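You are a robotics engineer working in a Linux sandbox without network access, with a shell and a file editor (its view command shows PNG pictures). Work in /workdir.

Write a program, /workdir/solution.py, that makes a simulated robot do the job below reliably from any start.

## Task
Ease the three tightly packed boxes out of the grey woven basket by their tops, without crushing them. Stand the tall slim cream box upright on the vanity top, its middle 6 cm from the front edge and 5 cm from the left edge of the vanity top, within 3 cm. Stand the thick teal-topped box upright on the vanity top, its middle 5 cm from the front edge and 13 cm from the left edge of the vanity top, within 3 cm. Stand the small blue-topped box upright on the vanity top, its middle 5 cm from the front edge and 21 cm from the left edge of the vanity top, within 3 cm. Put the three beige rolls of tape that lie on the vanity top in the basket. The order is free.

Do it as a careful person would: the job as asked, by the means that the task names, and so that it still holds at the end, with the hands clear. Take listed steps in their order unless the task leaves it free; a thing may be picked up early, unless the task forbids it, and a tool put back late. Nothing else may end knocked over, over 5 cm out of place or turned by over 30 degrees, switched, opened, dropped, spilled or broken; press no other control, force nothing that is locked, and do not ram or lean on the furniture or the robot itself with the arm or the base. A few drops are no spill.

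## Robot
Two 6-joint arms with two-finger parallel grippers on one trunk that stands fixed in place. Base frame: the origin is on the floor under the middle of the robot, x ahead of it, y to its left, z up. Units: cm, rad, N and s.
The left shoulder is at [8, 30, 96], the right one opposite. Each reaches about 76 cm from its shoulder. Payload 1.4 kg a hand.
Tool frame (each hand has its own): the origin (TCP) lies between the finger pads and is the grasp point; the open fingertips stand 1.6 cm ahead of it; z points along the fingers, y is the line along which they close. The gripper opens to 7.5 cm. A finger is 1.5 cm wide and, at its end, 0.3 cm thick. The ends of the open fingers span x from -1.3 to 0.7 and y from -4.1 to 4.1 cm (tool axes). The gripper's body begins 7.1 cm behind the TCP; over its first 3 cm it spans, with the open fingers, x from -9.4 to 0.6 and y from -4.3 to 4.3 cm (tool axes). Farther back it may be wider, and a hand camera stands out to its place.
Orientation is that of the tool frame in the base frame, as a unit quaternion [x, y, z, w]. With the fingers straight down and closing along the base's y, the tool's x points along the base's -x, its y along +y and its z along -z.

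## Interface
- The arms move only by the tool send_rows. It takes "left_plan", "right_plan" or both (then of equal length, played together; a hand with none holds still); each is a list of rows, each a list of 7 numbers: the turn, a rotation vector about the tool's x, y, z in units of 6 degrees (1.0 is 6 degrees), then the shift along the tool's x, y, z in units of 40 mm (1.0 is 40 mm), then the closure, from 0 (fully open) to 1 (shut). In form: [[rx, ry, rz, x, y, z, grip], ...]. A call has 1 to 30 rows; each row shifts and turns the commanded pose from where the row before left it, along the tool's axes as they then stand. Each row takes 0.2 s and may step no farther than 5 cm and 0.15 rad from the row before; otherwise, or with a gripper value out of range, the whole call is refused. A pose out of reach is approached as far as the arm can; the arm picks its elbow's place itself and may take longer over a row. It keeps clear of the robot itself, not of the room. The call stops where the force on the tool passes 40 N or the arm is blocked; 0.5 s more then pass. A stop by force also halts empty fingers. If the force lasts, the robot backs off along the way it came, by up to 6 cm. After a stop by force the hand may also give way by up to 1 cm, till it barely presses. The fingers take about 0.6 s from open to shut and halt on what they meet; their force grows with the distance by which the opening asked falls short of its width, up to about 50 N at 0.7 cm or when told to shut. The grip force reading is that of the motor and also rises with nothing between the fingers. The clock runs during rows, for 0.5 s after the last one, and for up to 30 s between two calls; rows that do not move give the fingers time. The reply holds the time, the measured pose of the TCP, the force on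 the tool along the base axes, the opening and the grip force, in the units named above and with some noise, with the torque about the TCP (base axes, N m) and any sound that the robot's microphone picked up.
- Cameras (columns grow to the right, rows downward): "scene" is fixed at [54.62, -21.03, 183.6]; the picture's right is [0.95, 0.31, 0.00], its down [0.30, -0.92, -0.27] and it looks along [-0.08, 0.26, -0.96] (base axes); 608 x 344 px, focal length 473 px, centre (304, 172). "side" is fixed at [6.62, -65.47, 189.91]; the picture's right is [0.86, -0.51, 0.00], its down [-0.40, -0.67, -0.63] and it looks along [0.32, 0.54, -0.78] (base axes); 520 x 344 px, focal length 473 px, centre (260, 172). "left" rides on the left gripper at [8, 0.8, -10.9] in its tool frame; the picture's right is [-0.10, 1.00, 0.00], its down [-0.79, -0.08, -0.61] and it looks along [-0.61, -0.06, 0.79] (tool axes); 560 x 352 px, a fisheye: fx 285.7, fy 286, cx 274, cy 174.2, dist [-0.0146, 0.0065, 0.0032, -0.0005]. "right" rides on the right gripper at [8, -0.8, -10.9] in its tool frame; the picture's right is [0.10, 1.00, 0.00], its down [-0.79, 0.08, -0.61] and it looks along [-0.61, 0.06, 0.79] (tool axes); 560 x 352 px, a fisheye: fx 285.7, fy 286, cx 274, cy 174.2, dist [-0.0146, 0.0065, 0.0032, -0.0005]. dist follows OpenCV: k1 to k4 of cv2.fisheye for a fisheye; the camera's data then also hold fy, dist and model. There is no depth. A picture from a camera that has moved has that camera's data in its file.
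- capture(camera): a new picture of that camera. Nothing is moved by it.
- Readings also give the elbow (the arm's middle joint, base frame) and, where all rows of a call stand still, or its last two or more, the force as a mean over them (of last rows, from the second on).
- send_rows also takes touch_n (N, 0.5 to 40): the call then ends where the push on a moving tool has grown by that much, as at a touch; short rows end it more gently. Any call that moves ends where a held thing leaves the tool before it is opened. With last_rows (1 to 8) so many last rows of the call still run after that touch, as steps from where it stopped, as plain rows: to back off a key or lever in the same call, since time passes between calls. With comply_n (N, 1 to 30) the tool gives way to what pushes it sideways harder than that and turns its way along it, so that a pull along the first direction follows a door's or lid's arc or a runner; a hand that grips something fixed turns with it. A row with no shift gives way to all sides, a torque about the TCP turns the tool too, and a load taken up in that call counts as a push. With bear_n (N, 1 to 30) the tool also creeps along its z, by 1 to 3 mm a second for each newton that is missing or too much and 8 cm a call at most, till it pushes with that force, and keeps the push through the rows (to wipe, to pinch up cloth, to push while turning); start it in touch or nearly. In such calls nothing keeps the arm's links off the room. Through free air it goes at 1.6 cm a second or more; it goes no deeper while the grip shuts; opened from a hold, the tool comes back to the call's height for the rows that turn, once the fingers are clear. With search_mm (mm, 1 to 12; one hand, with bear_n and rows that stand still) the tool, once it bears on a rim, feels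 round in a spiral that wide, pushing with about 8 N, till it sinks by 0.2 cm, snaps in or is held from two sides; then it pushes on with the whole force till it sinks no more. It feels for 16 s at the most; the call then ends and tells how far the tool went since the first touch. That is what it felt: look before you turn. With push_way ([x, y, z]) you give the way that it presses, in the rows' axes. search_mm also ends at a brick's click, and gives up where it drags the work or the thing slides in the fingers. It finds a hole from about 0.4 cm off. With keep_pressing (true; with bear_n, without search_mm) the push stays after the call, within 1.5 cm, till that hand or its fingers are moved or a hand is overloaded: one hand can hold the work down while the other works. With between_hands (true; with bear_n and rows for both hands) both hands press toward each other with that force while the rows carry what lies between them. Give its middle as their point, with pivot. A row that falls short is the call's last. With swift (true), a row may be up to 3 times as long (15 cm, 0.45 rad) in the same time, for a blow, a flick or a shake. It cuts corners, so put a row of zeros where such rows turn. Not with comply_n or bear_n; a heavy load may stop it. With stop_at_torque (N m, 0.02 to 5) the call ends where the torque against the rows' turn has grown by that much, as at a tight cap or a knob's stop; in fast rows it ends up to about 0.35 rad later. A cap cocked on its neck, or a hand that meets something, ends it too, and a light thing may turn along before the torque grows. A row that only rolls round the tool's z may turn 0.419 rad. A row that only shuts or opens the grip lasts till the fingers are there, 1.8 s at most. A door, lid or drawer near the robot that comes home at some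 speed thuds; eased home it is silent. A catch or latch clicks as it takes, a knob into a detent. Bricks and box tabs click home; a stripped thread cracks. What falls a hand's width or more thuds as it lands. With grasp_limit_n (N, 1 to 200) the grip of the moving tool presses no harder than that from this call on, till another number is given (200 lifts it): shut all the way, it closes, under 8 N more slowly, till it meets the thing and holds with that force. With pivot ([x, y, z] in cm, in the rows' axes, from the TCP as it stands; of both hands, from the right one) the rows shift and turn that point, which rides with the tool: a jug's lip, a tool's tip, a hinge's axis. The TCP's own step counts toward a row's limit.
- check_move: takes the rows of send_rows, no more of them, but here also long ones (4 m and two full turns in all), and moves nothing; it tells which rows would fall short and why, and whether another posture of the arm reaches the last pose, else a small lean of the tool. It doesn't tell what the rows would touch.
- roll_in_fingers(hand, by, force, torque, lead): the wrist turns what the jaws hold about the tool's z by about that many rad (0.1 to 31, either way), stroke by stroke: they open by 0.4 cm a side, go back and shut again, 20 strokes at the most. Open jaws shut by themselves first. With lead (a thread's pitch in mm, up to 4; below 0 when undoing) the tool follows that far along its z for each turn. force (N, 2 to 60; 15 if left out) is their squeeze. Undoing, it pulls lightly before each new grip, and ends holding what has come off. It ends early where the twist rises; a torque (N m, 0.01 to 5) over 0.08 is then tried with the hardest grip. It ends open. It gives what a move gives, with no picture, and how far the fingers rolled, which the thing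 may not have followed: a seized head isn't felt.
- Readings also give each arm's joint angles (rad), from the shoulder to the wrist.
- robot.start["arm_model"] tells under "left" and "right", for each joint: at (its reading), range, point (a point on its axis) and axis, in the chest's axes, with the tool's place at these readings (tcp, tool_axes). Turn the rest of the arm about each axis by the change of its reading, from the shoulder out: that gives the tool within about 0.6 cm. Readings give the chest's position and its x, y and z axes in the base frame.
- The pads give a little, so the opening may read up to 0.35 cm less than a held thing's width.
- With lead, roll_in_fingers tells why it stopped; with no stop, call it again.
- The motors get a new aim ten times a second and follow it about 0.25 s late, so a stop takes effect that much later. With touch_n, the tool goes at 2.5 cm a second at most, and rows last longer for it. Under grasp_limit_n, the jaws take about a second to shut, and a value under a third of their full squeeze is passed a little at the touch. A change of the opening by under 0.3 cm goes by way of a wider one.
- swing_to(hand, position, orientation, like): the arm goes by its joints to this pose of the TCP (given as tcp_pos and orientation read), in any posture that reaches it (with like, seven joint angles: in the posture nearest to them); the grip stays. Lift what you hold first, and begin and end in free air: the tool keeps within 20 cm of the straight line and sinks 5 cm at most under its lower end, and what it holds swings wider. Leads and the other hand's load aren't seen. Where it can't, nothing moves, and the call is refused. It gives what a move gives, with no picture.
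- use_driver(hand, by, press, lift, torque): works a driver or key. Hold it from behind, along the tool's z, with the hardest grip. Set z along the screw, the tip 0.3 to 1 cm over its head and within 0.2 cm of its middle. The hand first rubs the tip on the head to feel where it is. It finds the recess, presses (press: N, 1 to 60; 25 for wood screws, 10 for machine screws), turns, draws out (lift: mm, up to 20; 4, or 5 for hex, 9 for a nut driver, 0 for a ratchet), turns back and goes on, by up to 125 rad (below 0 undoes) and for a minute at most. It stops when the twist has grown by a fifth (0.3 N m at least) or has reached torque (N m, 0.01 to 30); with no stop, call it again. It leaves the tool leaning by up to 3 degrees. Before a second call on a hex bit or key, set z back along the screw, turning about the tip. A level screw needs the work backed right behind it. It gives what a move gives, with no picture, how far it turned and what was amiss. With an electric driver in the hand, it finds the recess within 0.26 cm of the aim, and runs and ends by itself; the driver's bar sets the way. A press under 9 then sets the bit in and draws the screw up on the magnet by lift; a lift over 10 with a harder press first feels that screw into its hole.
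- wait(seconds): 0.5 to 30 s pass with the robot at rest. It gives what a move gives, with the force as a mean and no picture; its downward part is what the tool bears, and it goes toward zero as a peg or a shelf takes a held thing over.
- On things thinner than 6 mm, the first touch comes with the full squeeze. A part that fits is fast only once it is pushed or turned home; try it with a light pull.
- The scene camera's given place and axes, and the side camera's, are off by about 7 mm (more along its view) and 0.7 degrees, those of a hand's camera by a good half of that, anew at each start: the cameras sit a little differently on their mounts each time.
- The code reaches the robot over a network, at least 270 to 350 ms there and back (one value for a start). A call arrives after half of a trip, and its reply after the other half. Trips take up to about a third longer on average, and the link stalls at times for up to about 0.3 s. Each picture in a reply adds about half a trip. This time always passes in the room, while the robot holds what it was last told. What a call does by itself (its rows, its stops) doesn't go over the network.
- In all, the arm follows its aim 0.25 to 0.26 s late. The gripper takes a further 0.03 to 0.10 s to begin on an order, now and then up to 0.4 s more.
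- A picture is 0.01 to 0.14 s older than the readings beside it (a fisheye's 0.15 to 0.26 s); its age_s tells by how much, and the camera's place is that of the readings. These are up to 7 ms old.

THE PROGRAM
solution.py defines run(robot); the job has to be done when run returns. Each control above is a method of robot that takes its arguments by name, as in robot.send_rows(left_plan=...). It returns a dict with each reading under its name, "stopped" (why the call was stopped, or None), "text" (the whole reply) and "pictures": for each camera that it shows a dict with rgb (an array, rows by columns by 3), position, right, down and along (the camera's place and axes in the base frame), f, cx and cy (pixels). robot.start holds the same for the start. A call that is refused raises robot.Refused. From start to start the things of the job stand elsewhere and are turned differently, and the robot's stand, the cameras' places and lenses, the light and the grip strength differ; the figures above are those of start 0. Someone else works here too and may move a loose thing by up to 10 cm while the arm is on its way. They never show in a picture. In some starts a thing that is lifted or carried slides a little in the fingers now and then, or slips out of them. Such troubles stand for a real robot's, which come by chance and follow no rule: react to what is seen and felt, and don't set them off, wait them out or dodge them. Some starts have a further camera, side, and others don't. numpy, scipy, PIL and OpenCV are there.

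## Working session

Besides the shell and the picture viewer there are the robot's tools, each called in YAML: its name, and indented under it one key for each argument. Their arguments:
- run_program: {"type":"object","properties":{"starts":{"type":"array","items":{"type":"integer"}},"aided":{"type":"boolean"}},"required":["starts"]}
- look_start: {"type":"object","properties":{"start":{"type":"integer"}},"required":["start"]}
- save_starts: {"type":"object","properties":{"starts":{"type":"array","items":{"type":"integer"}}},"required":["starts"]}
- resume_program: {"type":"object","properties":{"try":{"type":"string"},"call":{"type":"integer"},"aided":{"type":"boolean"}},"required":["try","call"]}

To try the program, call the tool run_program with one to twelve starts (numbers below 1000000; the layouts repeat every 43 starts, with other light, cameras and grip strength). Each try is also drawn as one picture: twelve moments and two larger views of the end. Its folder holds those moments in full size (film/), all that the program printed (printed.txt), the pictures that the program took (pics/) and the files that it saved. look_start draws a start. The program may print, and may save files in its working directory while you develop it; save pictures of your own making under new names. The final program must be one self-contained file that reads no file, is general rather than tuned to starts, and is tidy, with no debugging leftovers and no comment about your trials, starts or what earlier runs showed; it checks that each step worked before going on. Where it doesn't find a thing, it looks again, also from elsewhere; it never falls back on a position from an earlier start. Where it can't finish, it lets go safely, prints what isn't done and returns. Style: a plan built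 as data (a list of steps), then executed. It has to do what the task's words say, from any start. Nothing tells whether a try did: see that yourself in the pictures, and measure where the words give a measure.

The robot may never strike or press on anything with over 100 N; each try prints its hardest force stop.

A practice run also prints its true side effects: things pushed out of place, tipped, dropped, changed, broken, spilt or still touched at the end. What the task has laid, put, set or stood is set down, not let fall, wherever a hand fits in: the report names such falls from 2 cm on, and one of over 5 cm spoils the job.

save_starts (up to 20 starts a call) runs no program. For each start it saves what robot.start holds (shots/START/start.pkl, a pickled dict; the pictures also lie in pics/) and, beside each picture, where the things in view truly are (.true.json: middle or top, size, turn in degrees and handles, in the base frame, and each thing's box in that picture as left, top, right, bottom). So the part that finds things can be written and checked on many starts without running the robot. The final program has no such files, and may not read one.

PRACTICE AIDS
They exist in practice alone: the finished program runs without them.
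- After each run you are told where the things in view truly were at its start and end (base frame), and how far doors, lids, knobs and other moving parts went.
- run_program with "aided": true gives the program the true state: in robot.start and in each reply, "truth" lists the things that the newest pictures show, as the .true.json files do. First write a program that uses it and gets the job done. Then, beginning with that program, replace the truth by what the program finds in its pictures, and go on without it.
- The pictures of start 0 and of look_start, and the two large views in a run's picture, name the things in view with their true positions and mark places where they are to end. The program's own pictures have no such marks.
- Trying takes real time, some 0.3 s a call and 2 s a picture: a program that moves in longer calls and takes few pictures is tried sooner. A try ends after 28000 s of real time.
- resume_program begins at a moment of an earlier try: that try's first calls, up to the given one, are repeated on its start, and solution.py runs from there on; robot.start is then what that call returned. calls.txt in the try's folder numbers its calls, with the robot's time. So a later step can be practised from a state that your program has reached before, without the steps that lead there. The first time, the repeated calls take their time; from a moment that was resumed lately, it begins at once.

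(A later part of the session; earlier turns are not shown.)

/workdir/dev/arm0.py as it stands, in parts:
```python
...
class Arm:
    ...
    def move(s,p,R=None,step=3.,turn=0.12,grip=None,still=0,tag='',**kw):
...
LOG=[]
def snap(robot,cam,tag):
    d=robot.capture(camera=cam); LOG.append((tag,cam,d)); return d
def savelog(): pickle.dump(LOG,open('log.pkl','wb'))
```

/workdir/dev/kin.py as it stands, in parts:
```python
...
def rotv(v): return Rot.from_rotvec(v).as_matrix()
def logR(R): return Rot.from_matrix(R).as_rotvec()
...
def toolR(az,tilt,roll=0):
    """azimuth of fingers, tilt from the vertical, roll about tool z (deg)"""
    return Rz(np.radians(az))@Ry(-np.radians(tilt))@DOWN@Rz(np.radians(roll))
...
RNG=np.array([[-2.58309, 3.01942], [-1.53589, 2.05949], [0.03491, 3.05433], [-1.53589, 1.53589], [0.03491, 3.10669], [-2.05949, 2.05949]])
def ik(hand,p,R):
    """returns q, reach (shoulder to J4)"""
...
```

```bash
cd /workdir; ls runs/004_start2 runs/004_start2/pics; cut -c1-700 runs/004_start2/printed.txt | head -70; head -c 1500 runs/004_start2/calls.txt
```

```text
runs/004_start2:
calls.txt
film
film.png
log.pkl
pics
printed.txt
solution.py

runs/004_start2/pics:
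000_left.json
000_left.png
000_right.json
000_right.png
000_scene.json
000_scene.png
000_side.json
000_side.png
007_left.json
007_left.png
012_right.json
012_right.png
013_scene.json
013_scene.png
014_side.json
014_side.png
016_right.json
016_right.png
017_scene.json
017_scene.png
018_side.json
018_side.png
020_right.json
020_right.png
021_left.json
021_left.png
024_right.json
024_right.png
025_scene.json
025_scene.png
030_left.json
030_left.png
032_left.json
032_left.png
033_scene.json
033_scene.png
034_side.json
034_side.png
/workdir/runs/004_start2 True ['Refused', 'start']
dict_keys(['stopped', 'text', 'time_s', 'left_tcp_pos', 'left_orientation', 'left_ft_force', 'left_torque', 'left_finger_gap', 'left_grasp_force', 'left_joint angles', 'left_elbow', 'right_tcp_pos', 'right_orientation', 'right_ft_force', 'right_torque', 'right_finger_gap', 'right_grasp_force', 'right_joint angles', 'right_elbow', 'chest position', 'chest axes', 'truth', 'pictures', 'arm_model'])
[{'name': 'scent refill box', 'centre': [67.2, 6.2, 94.5], 'size': [8.8, 3.0, 18.2], 'yaw': 0.0, 'tilt': 0, 'foot_top_z': [85.4, 103.6]}, {'name': 'vanity top left end', 'top': [66.0, 13.5, 85.0], 'size': [19.0, 22.0], 'yaw': -90.0}, {'name': 'cotton buds box', 'centre': [67.2, 10.6, 92.8], 'size': [9.0, 5.4, 14.8], 'yaw': 0.0, 'tilt': 0, 'foot_top_z': [85.4, 100.2]}, {'name': 'gauze box', 'centre': [67.2, 3.3, 90.3], 'size': [6.2, 2.4, 9.8], 'yaw': 0.0, 'tilt': 0, 'foot_top_z': [85.4, 95.2]}, {'name': 'plaster tape roll', 'centre': [60.5, -2.5, 85.8], 'size': [5.2, 5.2, 1.6], 'yaw': -90.0, 'tilt': 0, 'foot_top_z': [85.0, 86.6]}, {'name': 'woven basket', 'centre': [67.2, 7.5, 89.4], 'size': 
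left  t 2.4 cmd [ 32.  22. 110.] err [-0.01 -0.01 -0.38] [ 0.1  0.7 -0.3] F [-0.5  2.2 -4.4] gap 7.49 gf 0.1 stop None []
time_s: 2.4
left_tcp_pos: [31.99, 21.99, 109.62]
left_orientation: [0.003, 0.926, 0.0, 0.377]
left_ft_force: [-0.5, 2.2, -4.4]
left_torque: [-0.02, -0.06, -0.09]
left_finger_gap: 7.49
left_grasp_force: 0.1
left_joint angles: [0.429, -0.421, 0.0, 1.824, 1.012, 1.864, 0.311]
left_elbow: [-2.0, 33.69, 120.1]
right_tcp_pos: [39.87, -29.84, 88.47]
right_orientation: [-0.004, 1.0, 0.001, 0.004]
right_ft_force: [0.4, 0.6, 0.2]
right_torque: [0.05, 0.01, 0.03]
right_finger_gap: 7.49
right_grasp_force: 0.0
right_joint angles: [0.005, 0.468, 0.0, 1.627, 1.04, 1.569, -0.003]
right_elbow: [19.9, -29.91, 119.58]
left joints allow a turn about the tool's z of: [2.618, -1.745]
chest position: [-0.01, 0.0, 96.0]
chest axes: [[1.0, 0.0, 0.0], [0.0, 1.0, 0.0], [0.0, 0.0, 1.0]]
dict_keys(['stopped', 'text', 'time_s', 'left_tcp_pos', 'left_orientation', 'left_ft_force', 'left_torque', 'left_finger_gap', 'left_grasp_force', 'left_joint angles', 'left_elbow', 'right_tcp_pos', 'right_orientation', 'right_ft_force', 'right_torque', 'right_finger_gap', 'right_grasp_force', 'right_joint angles', 'right_elbow', "left joints allow a turn about the tool's z of", 'chest position', 'chest axes', 'truth', 'pictures'])
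left  t 3.8 cmd [ 32.  22. 110.] err [-0.01 -0.01 -0.36] [ 0.1  0.7 -0.3] F [ 0.5  1.1 -2.3] gap 7.49 gf 0.0 stop None []
left  t 5.3 cmd [ 32.  22. 110.] err [-0.01 -0.02 -0.35] [ 0.1  0.6 -0.3] F [-1.2  2.2 -2.5] gap 7.49 gf 0.0 stop None []
left  t 6.8 cmd [ 32.  22. 110.] err [-0.01 -0.02 -0.34] [ 0.1  0.6 -0.3] F [ 0.5  1.4 -0.8] gap 7.49 gf 0.1 stop None []
{'stopped': None, 'text': 'left hand would fall short: row 8, 9, 10, 11, 12, 13 (row 8: the arm is stretched; short by 0.3 cm and 0.0 rad; no clear posture reaches the last pose from here)', 'left hand would fall short': 'row 8, 9, 10, 11, 12, 13 (row 8: the arm is stretched; short by 0.3 cm and 0.0 rad; no clear posture reaches the last pose from here)', 'truth': [{'name': 'scent refill box', 'centre': [67.2, 6.2, 94.5], 'size': [8.8, 3.0, 18.2], 'yaw': 0.0, 'tilt': 0, 'foot_top_z': [85.4, 103.6]}, {'name': 'vanity top left end', 'top': [66.0, 13.5, 85.0], 'size': [19.0, 22.0], 'yaw': -90.0}, {'name': 'cotton buds box', 'centre': [67.2, 10.6, 92.8], 'size': [9.0, 5.4, 14.8], 'yaw': 0.0, 'ti
taken
dict_keys(['stopped', 'text', 'taken', 'truth', 'pictures'])
left  t 10.0 cmd [ 42.   8. 115.] err [-0.09  0.08  0.35] [-0.6 -0.3 -0.1] F [1.  0.5 2.8] gap 7.49 gf 0.0 stop None []
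right  t 12.6 cmd [ 40. -25. 110.] err [-0.05  0.08 -0.61] [-0.1  1.5  0.1] F [ 3.2 -1.1  0.8] gap 7.49 gf 0.1 stop None []
right  t 16.2 cmd [ 33. -14. 125.] err [ 1.25 -2.16 -2.9 ] [-12.4  12.  -15. ] F [-1.2  0.6  0.2] gap 7.49 gf 0.1 stop None []
left  t 21.5 cmd [ 42.   8. 115.] err [0.07 0.13 0.35] [-0.8 -0.1  0. ] F [0.  1.5 2. ] gap 7.49 gf 0.1 stop None []
left  t 25.6 cmd [ 42.   8. 115.] err [0.06 0.13 0.33] [-0.8 -0.1  0. ] F [ 0.4 -0.5  1.8] gap 0.0 gf 42.2 stop None []
left  t 33.0 cmd [ 42.   8. 115.] err [-0.04 -0.04  0.04] [ 0.8 -0.   0.1] F [ 1.3 -2.   1.7] gap 7.49 gf 0.0 stop None []
right  t 38.4 cmd [ 35. -30. 110.] err [-5.91 -4.47  0.99] [-12.4  12.4 -14.3] F [-0.3 -1.1 -1.2] gap 7.49 gf 0.0 stop None []
left  t 42.0 cmd [ 42.   8. 112.] err [-0.14  0.18 -0.38] [0.  0.4 0. ] F [-1.9  3.  -1.1] gap 7.49 gf 0.1 stop None []
left  t 43.7 cmd [ 52.   6. 110.] err [-0.3   0.21  0.14] [ 0.1 -0.5 -0.2] F [-5.3  4.3 -3.4] gap 7.49 gf 0.0 stop None []
left  t 45.7 cmd [ 58.   6. 109.] err [-0.19 -0.07  0.45] [ 0.1 -0.7  0.1] F [-6.3  3.8 -5.3] gap 7.49 gf 0.0 stop None []
1 2.4 s send_rows
2 3.8 s send_rows
3 5.3 s send_rows
4 6.8 s send_rows
5 7.1 s check_move
6 7.5 s capture
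7 10.0 s send_rows
8 12.6 s send_rows
9 16.2 s send_rows
10 16.6 s capture
11 17.1 s capture
12 17.7 s capture
13 21.5 s send_rows
14 21.9 s capture
15 22.4 s capture
16 23.0 s capture
17 25.6 s send_rows
18 26.0 s capture
19 26.6 s capture
20 33.0 s send_rows
21 33.4 s capture
22 33.9 s capture
23 38.4 s send_rows
24 42.0 s send_rows
25 43.7 s send_rows
26 44.1 s capture
27 45.7 s send_rows
28 46.1 s capture
29 46.6 s capture
30 47.1 s capture
```

View /workdir/runs/004_start2/film.png

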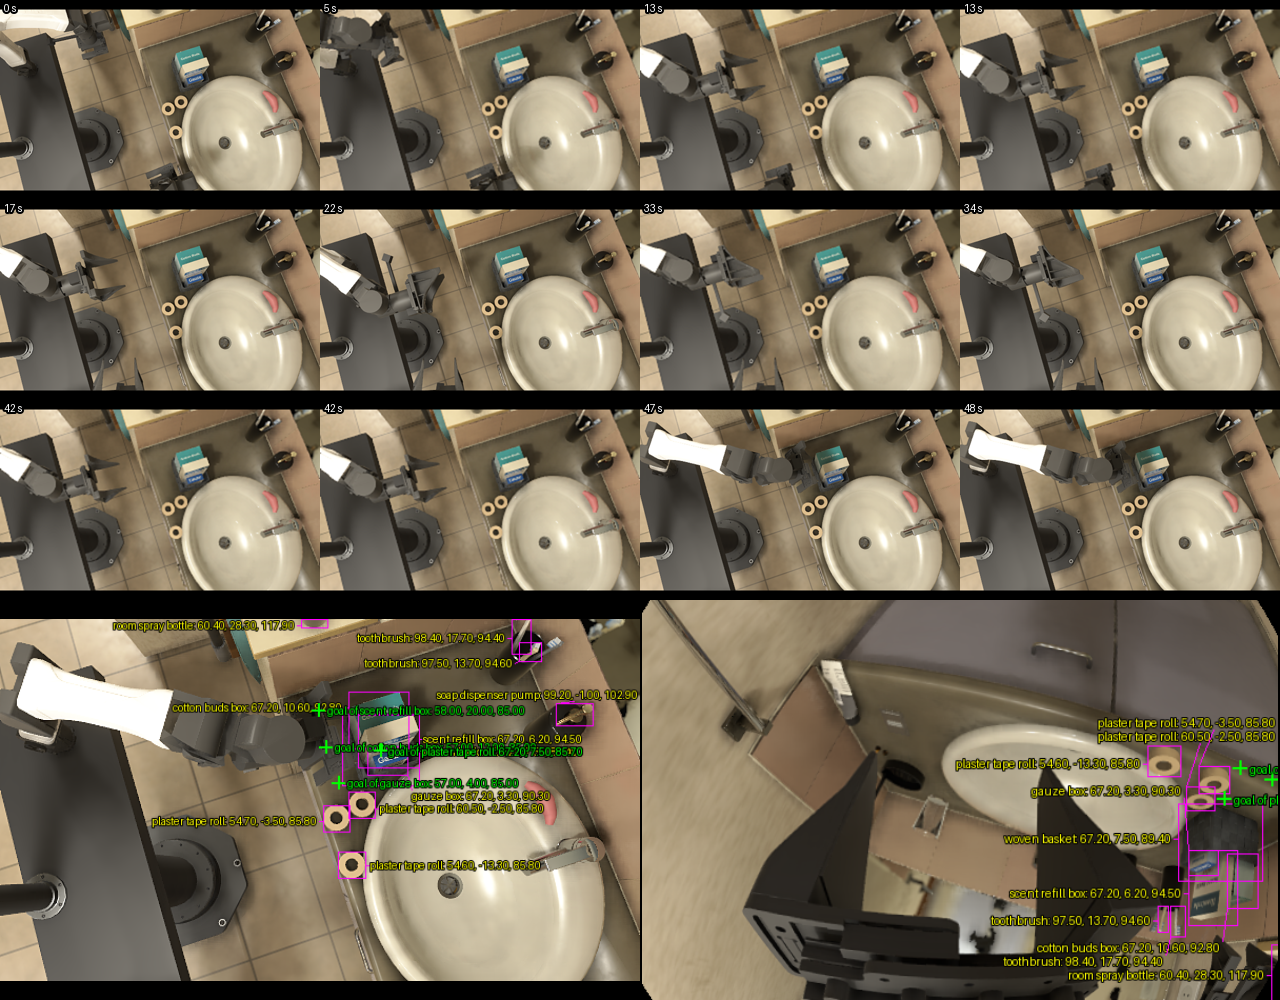

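```bash
cd /workdir; cat > dev/mont.py <<'E'
import sys
from PIL import Image, ImageDraw
def mont(files,out,cols=2,scale=1.0,crop=None,label=True):
    ims=[]
    for f in files:
        im=Image.open(f).convert('RGB') if isinstance(f,str) else Image.fromarray(f)
        if crop: im=im.crop(crop)
        im=im.resize((int(im.width*scale),int(im.height*scale)),Image.LANCZOS)
        if label and isinstance(f,str): ImageDraw.Draw(im).text((3,3),f.split('/')[-1],fill=(255,255,0))
        ims.append(im)
    W=max(i.width for i in ims);H=max(i.height for i in ims)
    M=Image.new('RGB',(W*cols,H*((len(ims)+cols-1)//cols)))
    for k,im in enumerate(ims): M.paste(im,((k%cols)*W,(k//cols)*H))
    M.save(out)
if __name__=='__main__':
    mont(sys.argv[3:],'/tmp/m.png',int(sys.argv[1]),float(sys.argv[2]))
E
cd runs/004_start2/pics; python3 /workdir/dev/mont.py 3 1.1 007_left.png 012_right.png 016_right.png 020_right.png 021_left.png 024_right.png 030_left.png 032_left.png 034_side.png
```

```text
(no output)
```

View /tmp/m.png

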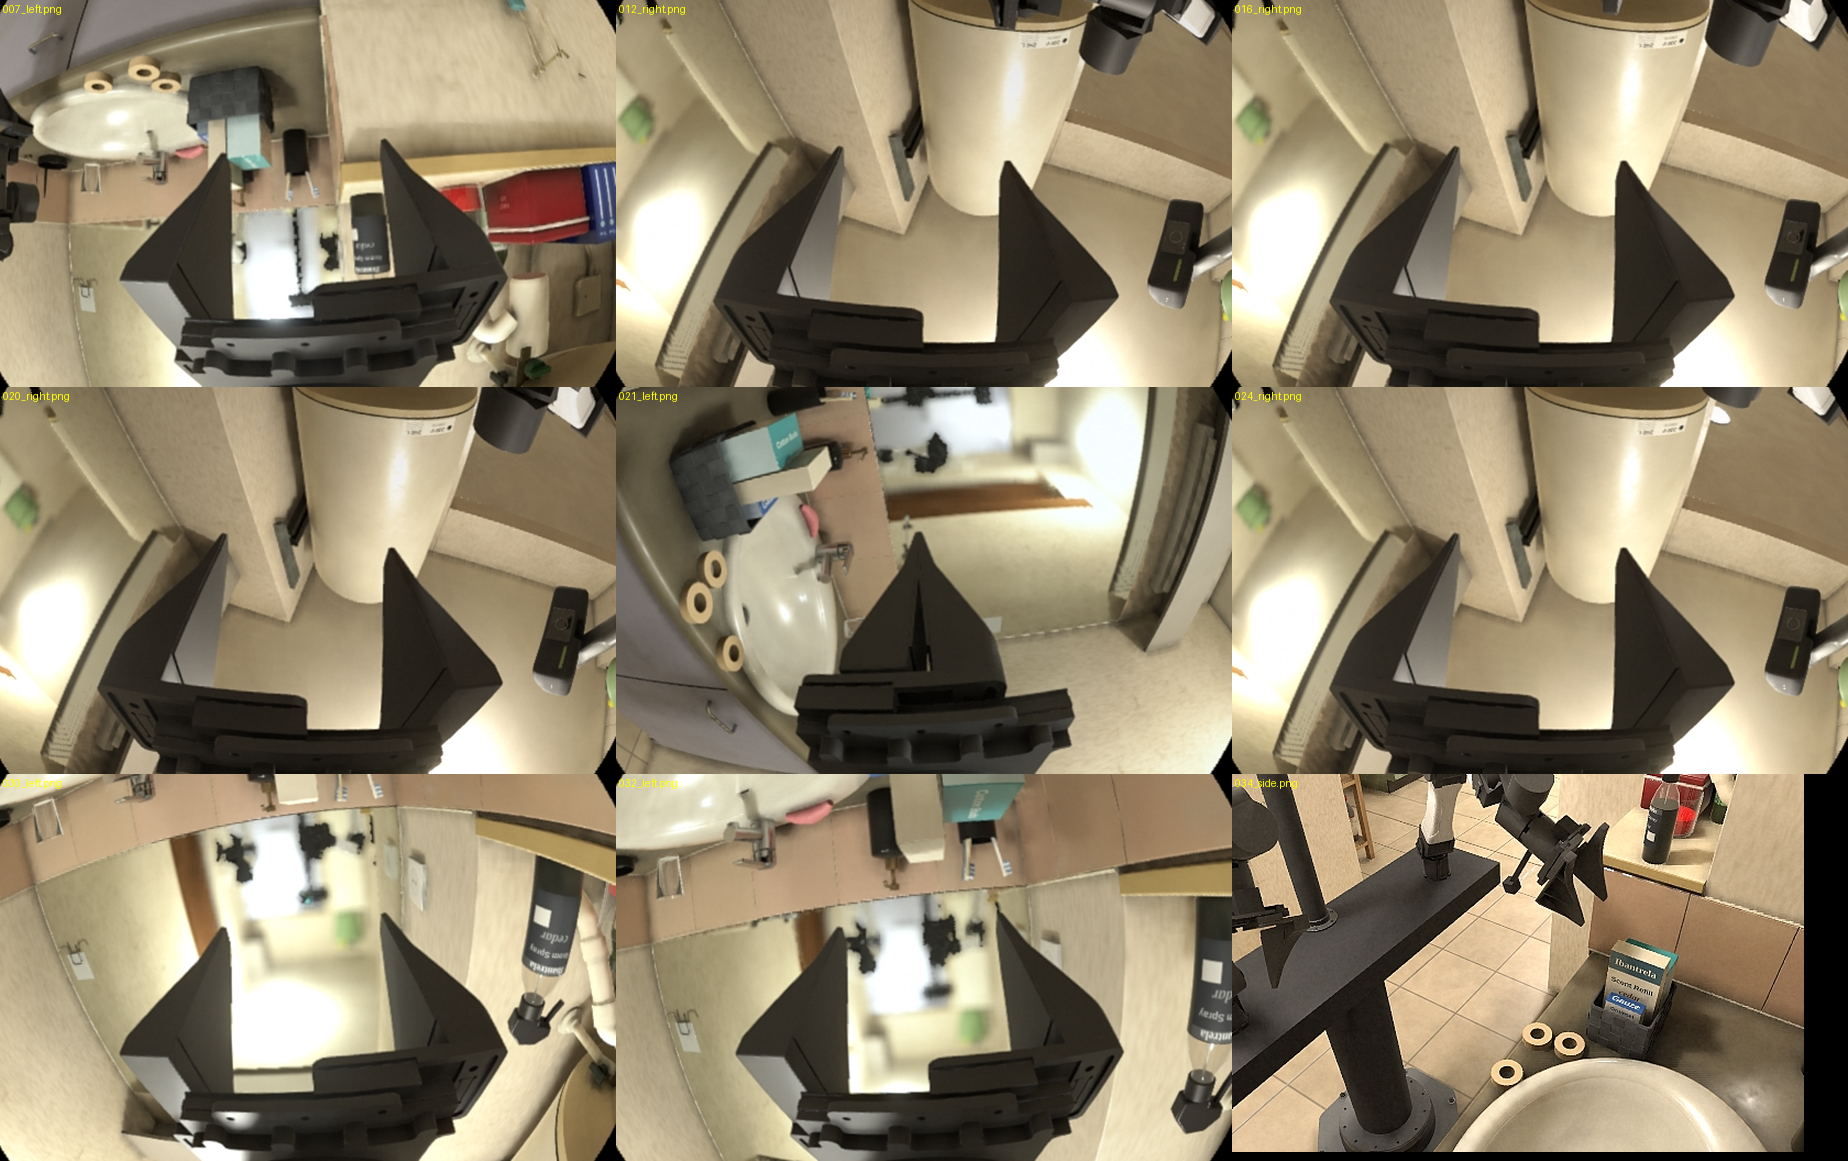

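```bash
cd /workdir/dev && cat > ex2.py <<'E'
def run(robot):
    np.set_printoptions(suppress=True)
    L=Arm(robot,'left',LOG); R=Arm(robot,'right',LOG)
    L.move([32,22,110],toolR(0,45))
    R.move([40,-25,110],toolR(0,45))
    L.move([50,10,118],toolR(-24,90))
    R.move([34,-8,116],toolR(70,66))
    for k,(roll,g) in enumerate([(0,0),(90,0),(-90,0),(-90,1),(45,0)]):
        Rm=toolR(-24,90,roll); p=np.array([50,10,122.4])+4.4*Rm[:,0]
        L.move(p,Rm,grip=g,still=3,turn=0.14); d=snap(robot,'right',f'r{k}'); LOG.append(('pose',L.p,L.R,R.p,R.R))
    savelog()
E
cat kin.py arm0.py ex2.py > ../solution.py
```

```text
(no output)
```

run_program:
  starts: [18]

```text
start 18: the program ran to its end; ended at 32 s after 14 calls; force stops 0; side effects: none; picture: runs/005_start18/film.png
truly, at the start (base frame, cm): scent refill box middle [72.2, 12.7, 94.5], turned 0.0 degrees; vanity top left end top [71.0, 18.5, 85.0], turned -90.0 degrees; cotton buds box middle [72.2, 17.1, 92.8], turned 0.0 degrees; gauze box middle [72.2, 9.8, 90.3], turned 0.0 degrees; plaster tape roll middle [65.5, 4.0, 85.8], turned -90.0 degrees; woven basket middle [72.2, 14.0, 89.4], turned -90.0 degrees; plaster tape roll middle [59.7, 3.0, 85.8], turned -90.0 degrees; plaster tape roll middle [60.9, -3.9, 85.8], turned -1.0 degrees; hand cream sachet middle [70.0, -55.0, 85.2], turned -90.0 degrees; squeezed toothpaste tube middle [61.9, -64.0, 85.9], turned -90.0 degrees; hand brush middle [50.2, 58.2, 74.8], turned -90.0 degrees; dustpan middle [53.2, 58.2, 73.6], turned -90.0 degrees; candle glass middle [64.8, 45.8, 111.7], turned -90.0 degrees; room spray bottle middle [65.4, 33.3, 117.9], turned -160.0 degrees; squeezed toothpaste tube cap middle [68.8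, -64.0, 86.7], turned -90.0 degrees
truly, at the end (base frame, cm): scent refill box middle [72.2, 12.7, 94.5], turned 0.0 degrees; vanity top left end top [71.0, 18.5, 85.0], turned -90.0 degrees; cotton buds box middle [72.2, 17.1, 92.8], turned 0.0 degrees; gauze box middle [72.2, 9.8, 90.3], turned 0.0 degrees; plaster tape roll middle [65.5, 4.0, 85.8], turned -90.0 degrees; woven basket middle [72.2, 14.0, 89.4], turned -90.0 degrees; plaster tape roll middle [59.7, 3.0, 85.8], turned -90.0 degrees; plaster tape roll middle [60.9, -3.9, 85.8], turned -1.0 degrees; room spray bottle middle [65.4, 33.3, 117.9], turned -160.0 degrees; spray trigger middle [64.5, 35.8, 123.8], turned to -0.0 degrees (shut 0.0, open 22.0); candle glass middle [64.8, 45.8, 111.7], turned -90.0 degrees; first aid tin lid middle [61.2, 56.8, 115.5], turned to -0.0 degrees (shut 0.0, open 100.0)
truly, parts that move: spray trigger turns from 0 (shut) to 22 (open) degrees: -0 at the start, -0 to -0 on the way, -0 at the end; first aid tin lid turns from 0 (shut) to 100 (open) degrees: -0 at the start, -0 to -0 on the way, -0 at the end
left  t 2.4 cmd [ 32.  22. 110.] err [ 0.03  0.06 -0.45] [ 0.3  1.  -0.2] F [ 1.   1.6 -3.6] gap 7.5 gf 0.1 stop None []
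right  t 4.9 cmd [ 40. -25. 110.] err [-0.25 -0.21 -0.62] [-0.   1.   0.1] F [-2.  -2.3 -4.2] gap 7.5 gf 0.0 stop None []
left  t 7.4 cmd [ 50.  10. 118.] err [-0.31 -0.01 -0.47] [-0.   0.7  0.2] F [-4.4  0.4 -0.7] gap 7.5 gf 0.0 stop None []
right  t 10.5 cmd [ 34.  -8. 116.] err [-0.17 -0.31 -0.22] [-0.3  0.8 -0.5] F [-2.7 -1.1 -3.7] gap 7.5 gf 0.1 stop None []
left  t 12.2 cmd [ 50.  10. 118.] err [-0.3   0.01 -0.42] [-0.   0.7  0.3] F [-3.2  0.8 -2. ] gap 7.5 gf 0.1 stop None []
left  t 16.8 cmd [ 51.79  14.02 122.4 ] err [-0.19  0.03  0.5 ] [-0.3 -0.1  0.1] F [-0.3 -1.5  1. ] gap 7.5 gf 0.0 stop None []
left  t 23.4 cmd [ 48.21   5.98 122.4 ] err [ 0.15  0.04 -0.15] [ 0.4  0.3 -0. ] F [2.2 0.1 0.6] gap 7.5 gf 0.0 stop None []
left  t 26.2 cmd [ 48.21   5.98 122.4 ] err [ 0.14  0.02 -0.13] [0.2 0.2 0.1] F [ 1.2  0.2 -0.2] gap 0.0 gf 37.7 stop None []
left  t 31.7 cmd [ 51.27  12.84 119.29] err [ 0.11  0.03 -0.11] [-0.   0.5  0. ] F [2.  0.6 1.9] gap 7.5 gf 0.0 stop None []
```

```bash
cd /workdir/runs/005_start18; python3 - <<'E'
import pickle,sys
sys.path.insert(0,'/workdir/dev')
from kin import *
import cv2
from mont import mont
log=pickle.load(open('log.pkl','rb'))
def proj(c,P):
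    d=np.asarray(P)-c['position']; v=np.stack([d@c['right'],d@c['down'],d@c['along']],-1)
    r=np.hypot(v[...,0],v[...,1]); th=np.arctan2(r,v[...,2]); k=c['dist']
    td=th*(1+k[0]*th**2+k[1]*th**4+k[2]*th**6+k[3]*th**8)
    return np.stack([c['cx']+c['f']*td*v[...,0]/r,c['cy']+c['fy']*td*v[...,1]/r],-1)
ims=[]
for i in range(0,len(log),2):
    c=log[i][2]['pictures']['right']; _,p,R,_,_=log[i+1]
    im=(255*(c['rgb']/255.)**0.55).astype(np.uint8)
    ims.append(im[::-1,::-1].copy())
mont(ims,'/tmp/m.png',2,1.6)
E
```

```text
(no output)
```

View /tmp/m.png

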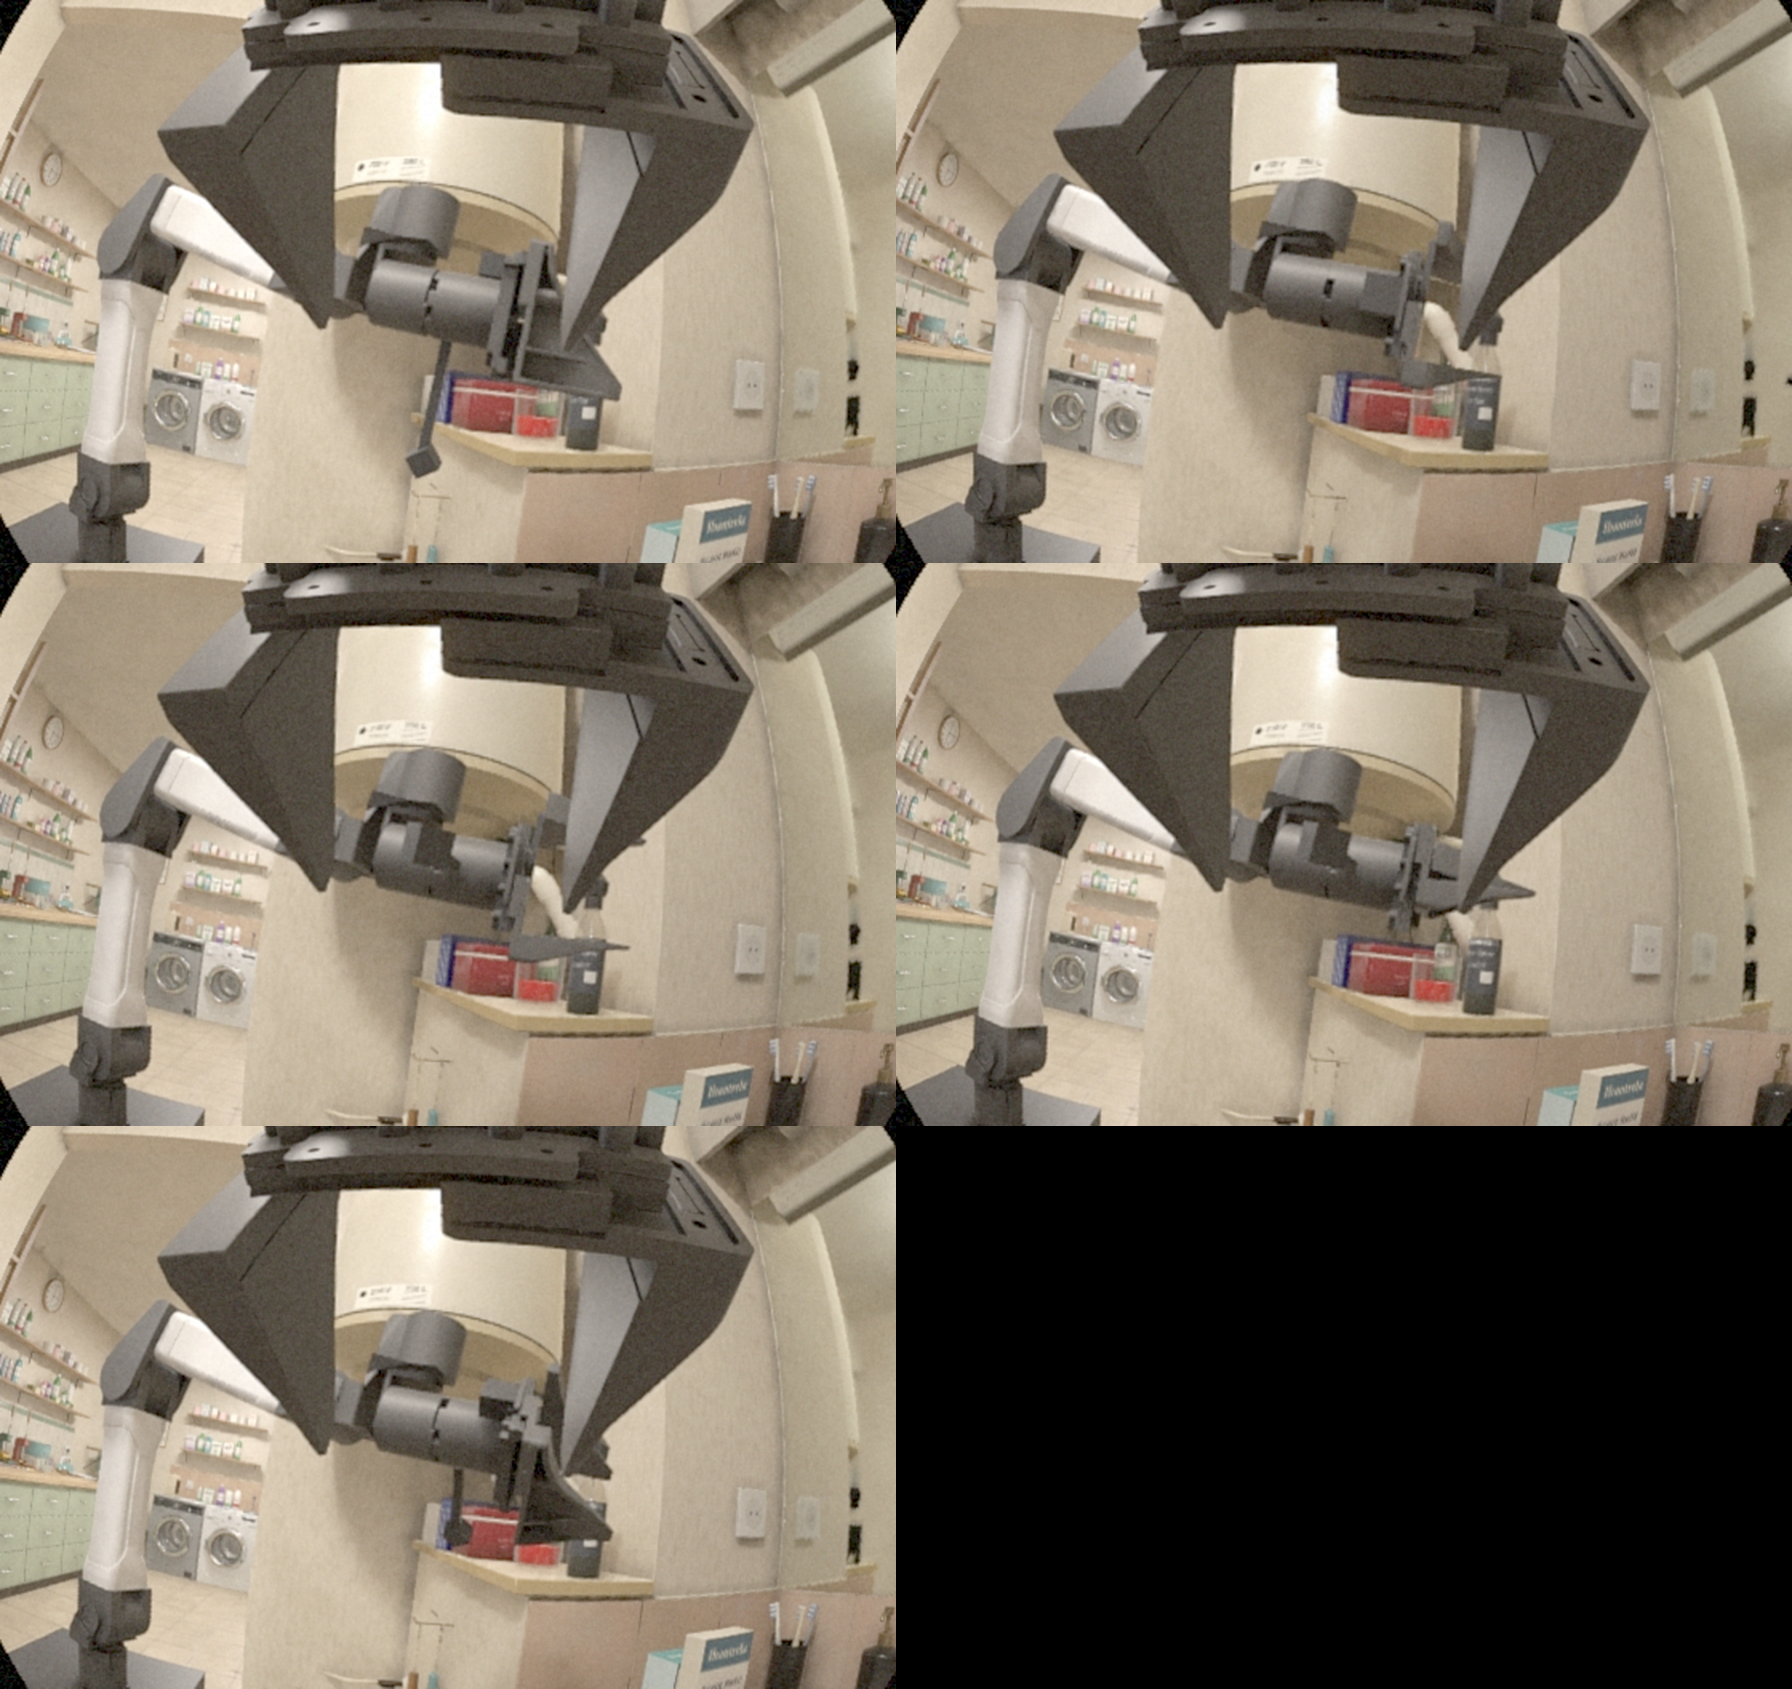

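```bash
cd /workdir/dev && cat >> arm0.py <<'E'
def T(d,name,k=0):
    xs=[x for x in d['truth'] if name in x['name']]
    return xs[k] if len(xs)>k else None
def show(d,*names):
    print('      ',[(x['name'][:6],x['centre'],x['yaw'],x['tilt']) for x in d['truth'] if any(n in x['name'] for n in names)])
def mint(h,p,az=0,roll=0,dmax=50.8):
    for t in range(0,100):
        q,d=ik(h,np.array(p,float),toolR(az,t,roll))
        if d<dmax and (q>RNG[:,0]).all() and (q<RNG[:,1]).all(): return t
    return -1
def settle(A,p,R,n=2,tol=0.12,tag='',**kw):
    p=np.array(p,float)
    d=A.move(p+getattr(A,'off',0),R,tag=tag,**kw)
    for i in range(n):
        e=p-A.p
        if np.linalg.norm(e)<tol or d['stopped']: break
        d=A.move(A.cp+e,rotv(logR(R@A.R.T))@A.cR,tag='  fix')
    return d
def shot(robot,A,tag,cams=None):
    for c in cams or (A.h,):
        d=robot.capture(camera=c); LOG.append(dict(tag=tag,cam=c,pic=d['pictures'][c],truth=d.get('truth'),read={k:v for k,v in A.d.items() if k not in('pictures','truth')}))
    return d
E
cat > ex3.py <<'E'
def run(robot):
    np.set_printoptions(suppress=True)
    A=Arm(robot,'left',LOG); S=robot.start
    v=T(S,'vanity')['top']; F=v[0]-14; L=v[1]+11.5
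    A.move([F-22,L-8,104],toolR(0,30)); shot(robot,A,'far')
    for name,drop,goal,lim in (('scent',1.3,(F+15,L-5.5),10),('cotton',2.0,(F+5,L-6),10),('gauze',-0.3,(F+4.5,L-21),10)):
        d=shot(robot,A,'s',['scene']); b=T(d,name); c=np.array(b['centre']); top=b['foot_top_z'][1]
        g=np.array([c[0]-0.8,c[1],top-drop]); t=max(mint('left',g),mint('left',g+[-2,0,10]))
        R=toolR(0,t); print(name,'tilt',t)
        if name!='scent': A.move(np.array([A.p[0],g[1],112]),R)
        else: A.move(g+[-14,0,4],R)
        settle(A,g+[-7,0,4],R,tag='pre'); shot(robot,A,name+'_pre')
        A.move(g+[-1,0,3],R)
        settle(A,g,R,tag='at',step=1); d=shot(robot,A,name+'_at'); show(d,'box','basket')
        d=A.move(A.cp,grip=1,still=2,grasp_limit_n=lim,tag='shut'); d=shot(robot,A,name+'_shut'); show(d,'box','basket')
        d=A.move(A.cp+[0,0,3],step=0.7,tag='lift'); show(d,'box','basket')
        d=A.move(A.cp+[-1,0,7.5],step=1,tag='lift'); d=shot(robot,A,name+'_up',['left','scene']); show(d,'box','basket')
        b=T(d,name); off=A.p-np.array(b['centre']); h=b['size'][2]
        p=np.array([*goal,85+h/2])+off
        A.move([p[0],p[1],A.cp[2]],step=1.5,tag='over')
        d=settle(A,p+[0,0,1.5],R,step=1.5,tag='low');  d=shot(robot,A,name+'_low',['left','scene']); show(d,'box','basket')
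        d=A.move(A.cp+[0,0,-3],step=0.3,touch_n=4,tag='touch'); show(d,'box','basket')
        w=b['size'][1]
        d=A.move(A.cp,grip=max(0,1-(w+1.5)/7.5),still=2,tag='open'); show(d,'box','basket')
        A.move(A.cp+[-2,0,5],step=1); A.move([A.cp[0]-2,A.cp[1],112],grip=0)
    d=shot(robot,A,'end',['scene']); show(d,'box','basket')
    savelog()
E
cat kin.py arm0.py ex3.py > ../solution.py
```

```text
(no output)
```

run_program:
  starts: [2]
  aided: true

```text
start 2: the program ran to its end; ended at 117 s after 80 calls; force stops 0; side effects: scent refill tipped; scent refill on the floor; felt basket was pushed out of place; scent refill was dropped, not set down; picture: runs/006_start2/film.png
truly, at the start (base frame, cm): scent refill box middle [67.2, 6.2, 94.5], turned 0.0 degrees; vanity top left end top [66.0, 13.5, 85.0], turned -90.0 degrees; cotton buds box middle [67.2, 10.6, 92.8], turned 0.0 degrees; gauze box middle [67.2, 3.3, 90.3], turned 0.0 degrees; plaster tape roll middle [60.5, -2.5, 85.8], turned -90.0 degrees; woven basket middle [67.2, 7.5, 89.4], turned -90.0 degrees; plaster tape roll middle [54.7, -3.5, 85.8], turned -90.0 degrees; plaster tape roll middle [54.6, -13.3, 85.8], turned -3.0 degrees; hand brush middle [45.2, 53.2, 74.8], turned -90.0 degrees; dustpan middle [48.2, 53.2, 73.6], turned -90.0 degrees; candle glass middle [59.8, 40.8, 111.7], turned -90.0 degrees; hand cream sachet middle [65.0, -60.0, 85.2], turned -90.0 degrees; first aid tin middle [56.2, 51.8, 111.1], turned -90.0 degrees; room spray bottle middle [60.4, 28.3, 117.9], turned -160.0 degrees; squeezed toothpaste tube middle [56.9, -69.0, 85.9], turned -90.0 degrees; first aid tin lid middle [56.2, 51.8, 115.5], turned to -0.0 degrees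 (shut 0.0, open 100.0)
truly, at the end (base frame, cm): scent refill box middle [19.5, 32.3, 1.5], turned -138.0 degrees; vanity top left end top [66.0, 13.5, 85.0], turned -90.0 degrees; cotton buds box middle [56.9, 12.8, 92.8], turned -3.0 degrees; gauze box middle [55.9, 4.8, 90.3], turned -3.0 degrees; plaster tape roll middle [60.5, -2.5, 85.8], turned -90.0 degrees; woven basket middle [56.3, 9.6, 89.4], turned -93.0 degrees; plaster tape roll middle [54.7, -3.5, 85.8], turned -90.0 degrees; plaster tape roll middle [54.6, -13.3, 85.8], turned -3.0 degrees; room spray bottle middle [60.7, 29.2, 117.9], turned -156.0 degrees; spray trigger middle [59.6, 31.7, 123.8], turned to -0.0 degrees (shut 0.0, open 22.0); candle glass middle [59.8, 40.8, 111.7], turned -90.0 degrees; hand cream sachet middle [65.0, -60.0, 85.2], turned -90.0 degrees; squeezed toothpaste tube middle [56.9, -69.0, 85.9], turned -90.0 degrees
truly, parts that move: first aid tin lid turns from 0 (shut) to 100 (open) degrees: -0 at the start, -0 to -0 on the way, -0 at the end; spray trigger turns from 0 (shut) to 22 (open) degrees: -0 at the start, -0 to -0 on the way, -0 at the end; soap dispenser pump slides from 0 (shut) to 14 (open) mm: -0 at the start, -0 to -0 on the way, -0 at the end; heater stop valve turns from 0 (shut) to 90 (open) degrees: 90 at the start, 90 to 90 on the way, 90 at the end
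t 97.8 cmd [65.06 14.93 93.12] err [-0.23 -1.97 -0.09] [-2.   0.4 -2.5] F [-9.  -0.1 -5. ] gap 2.78 gf 8.0 stop None []
       [('scent ', [19.5, 32.3, 1.5], -138.0, 90), ('cotton', [67.8, 20.9, 93.1], -3.0, 2), ('gauze ', [66.6, 12.8, 90.8], -3.0, 2), ('woven ', [67.1, 17.6, 89.8], -93.0, 2)]
left lift t 100.3 cmd [ 64.06  14.93 100.62] err [-0.34 -1.91 -0.57] [-2.5  1.2 -2.4] F [ 1.9 -2.2 -2.5] gap 2.82 gf 8.6 stop None []
       [('scent ', [19.5, 32.3, 1.5], -138.0, 90), ('cotton', [66.7, 20.9, 99.9], -3.0, 3), ('gauze ', [65.5, 12.8, 97.8], -3.0, 3), ('woven ', [65.9, 17.5, 96.6], -93.0, 3)]
left over t 104.3 cmd [ 54.72   4.22 100.62] err [ 0.13 -0.23 -1.44] [ 0.6  1.8 -1.1] F [ 1.9 -0.7 -3.1] gap 2.78 gf 6.8 stop None []
left low t 106.1 cmd [54.72  4.22 93.65] err [ 0.32 -0.07 -0.92] [ 0.4  1.  -0.6] F [ 6.6 -3.5  0.2] gap 2.78 gf 7.2 stop None []
left   fix t 107.2 cmd [54.4   4.29 94.57] err [ 0.09 -0.01 -1.66] [ 1.1  1.8 -0.9] F [ 2.6 -0.8 -3.8] gap 2.78 gf 7.0 stop None []
left   fix t 108.3 cmd [54.63  4.23 95.31] err [-0.18  0.09 -1.9 ] [ 1.2  2.3 -0.9] F [ 6.3 -4.  -4. ] gap 2.78 gf 7.1 stop None []
       [('scent ', [19.5, 32.3, 1.5], -138.0, 90), ('cotton', [57.3, 12.7, 93.7], -2.0, 4), ('gauze ', [56.5, 4.6, 91.4], -2.0, 4), ('woven ', [57.0, 9.4, 90.3], -92.0, 4)]
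left touch t 110.8 cmd [54.63  4.23 92.31] err [-0.62  0.28  0.27] [ 1.5  4.2 -1.2] F [-0.1  0.3 -1.1] gap 2.75 gf 6.6 stop stopped in row 3 (left hand): the force on the tool changed by as much as was asked; the commanded pose now lies on the row's line, as far along as the tool got []
       [('scent ', [19.5, 32.3, 1.5], -138.0, 90), ('cotton', [56.8, 12.8, 93.0], -2.0, 2), ('gauze ', [55.9, 4.7, 90.5], -2.0, 2), ('woven ', [56.4, 9.5, 89.5], -92.0, 2)]
left open t 112.5 cmd [54.01  4.51 92.58] err [ 0.11 -0.07  0.09] [-0.3 -0.4  0. ] F [-0.3 -1.2 -0.6] gap 3.87 gf 0.2 stop None []
       [('scent ', [19.5, 32.3, 1.5], -138.0, 90), ('cotton', [56.9, 12.8, 92.8], -3.0, 0), ('gauze ', [55.9, 4.8, 90.3], -3.0, 0), ('woven ', [56.3, 9.6, 89.4], -93.0, 0)]
left  t 114.5 cmd [52.01  4.51 97.58] err [ 0.48  0.05 -0.31] [ 0.1 -1.   0.1] F [ 0.   1.7 -2.8] gap 3.87 gf 0.0 stop None []
left  t 116.4 cmd [ 50.01   4.51 112.  ] err [-0.22  0.34  1.03] [-0.8 -2.4  0. ] F [-7.6  8.3 -7.8] gap 7.46 gf 0.0 stop None []
       [('scent ', [19.5, 32.3, 1.5], -138.0, 90), ('cotton', [56.9, 12.8, 92.8], -3.0, 0), ('gauze ', [55.9, 4.8, 90.3], -3.0, 0), ('woven ', [56.3, 9.6, 89.4], -93.0, 0)]
```

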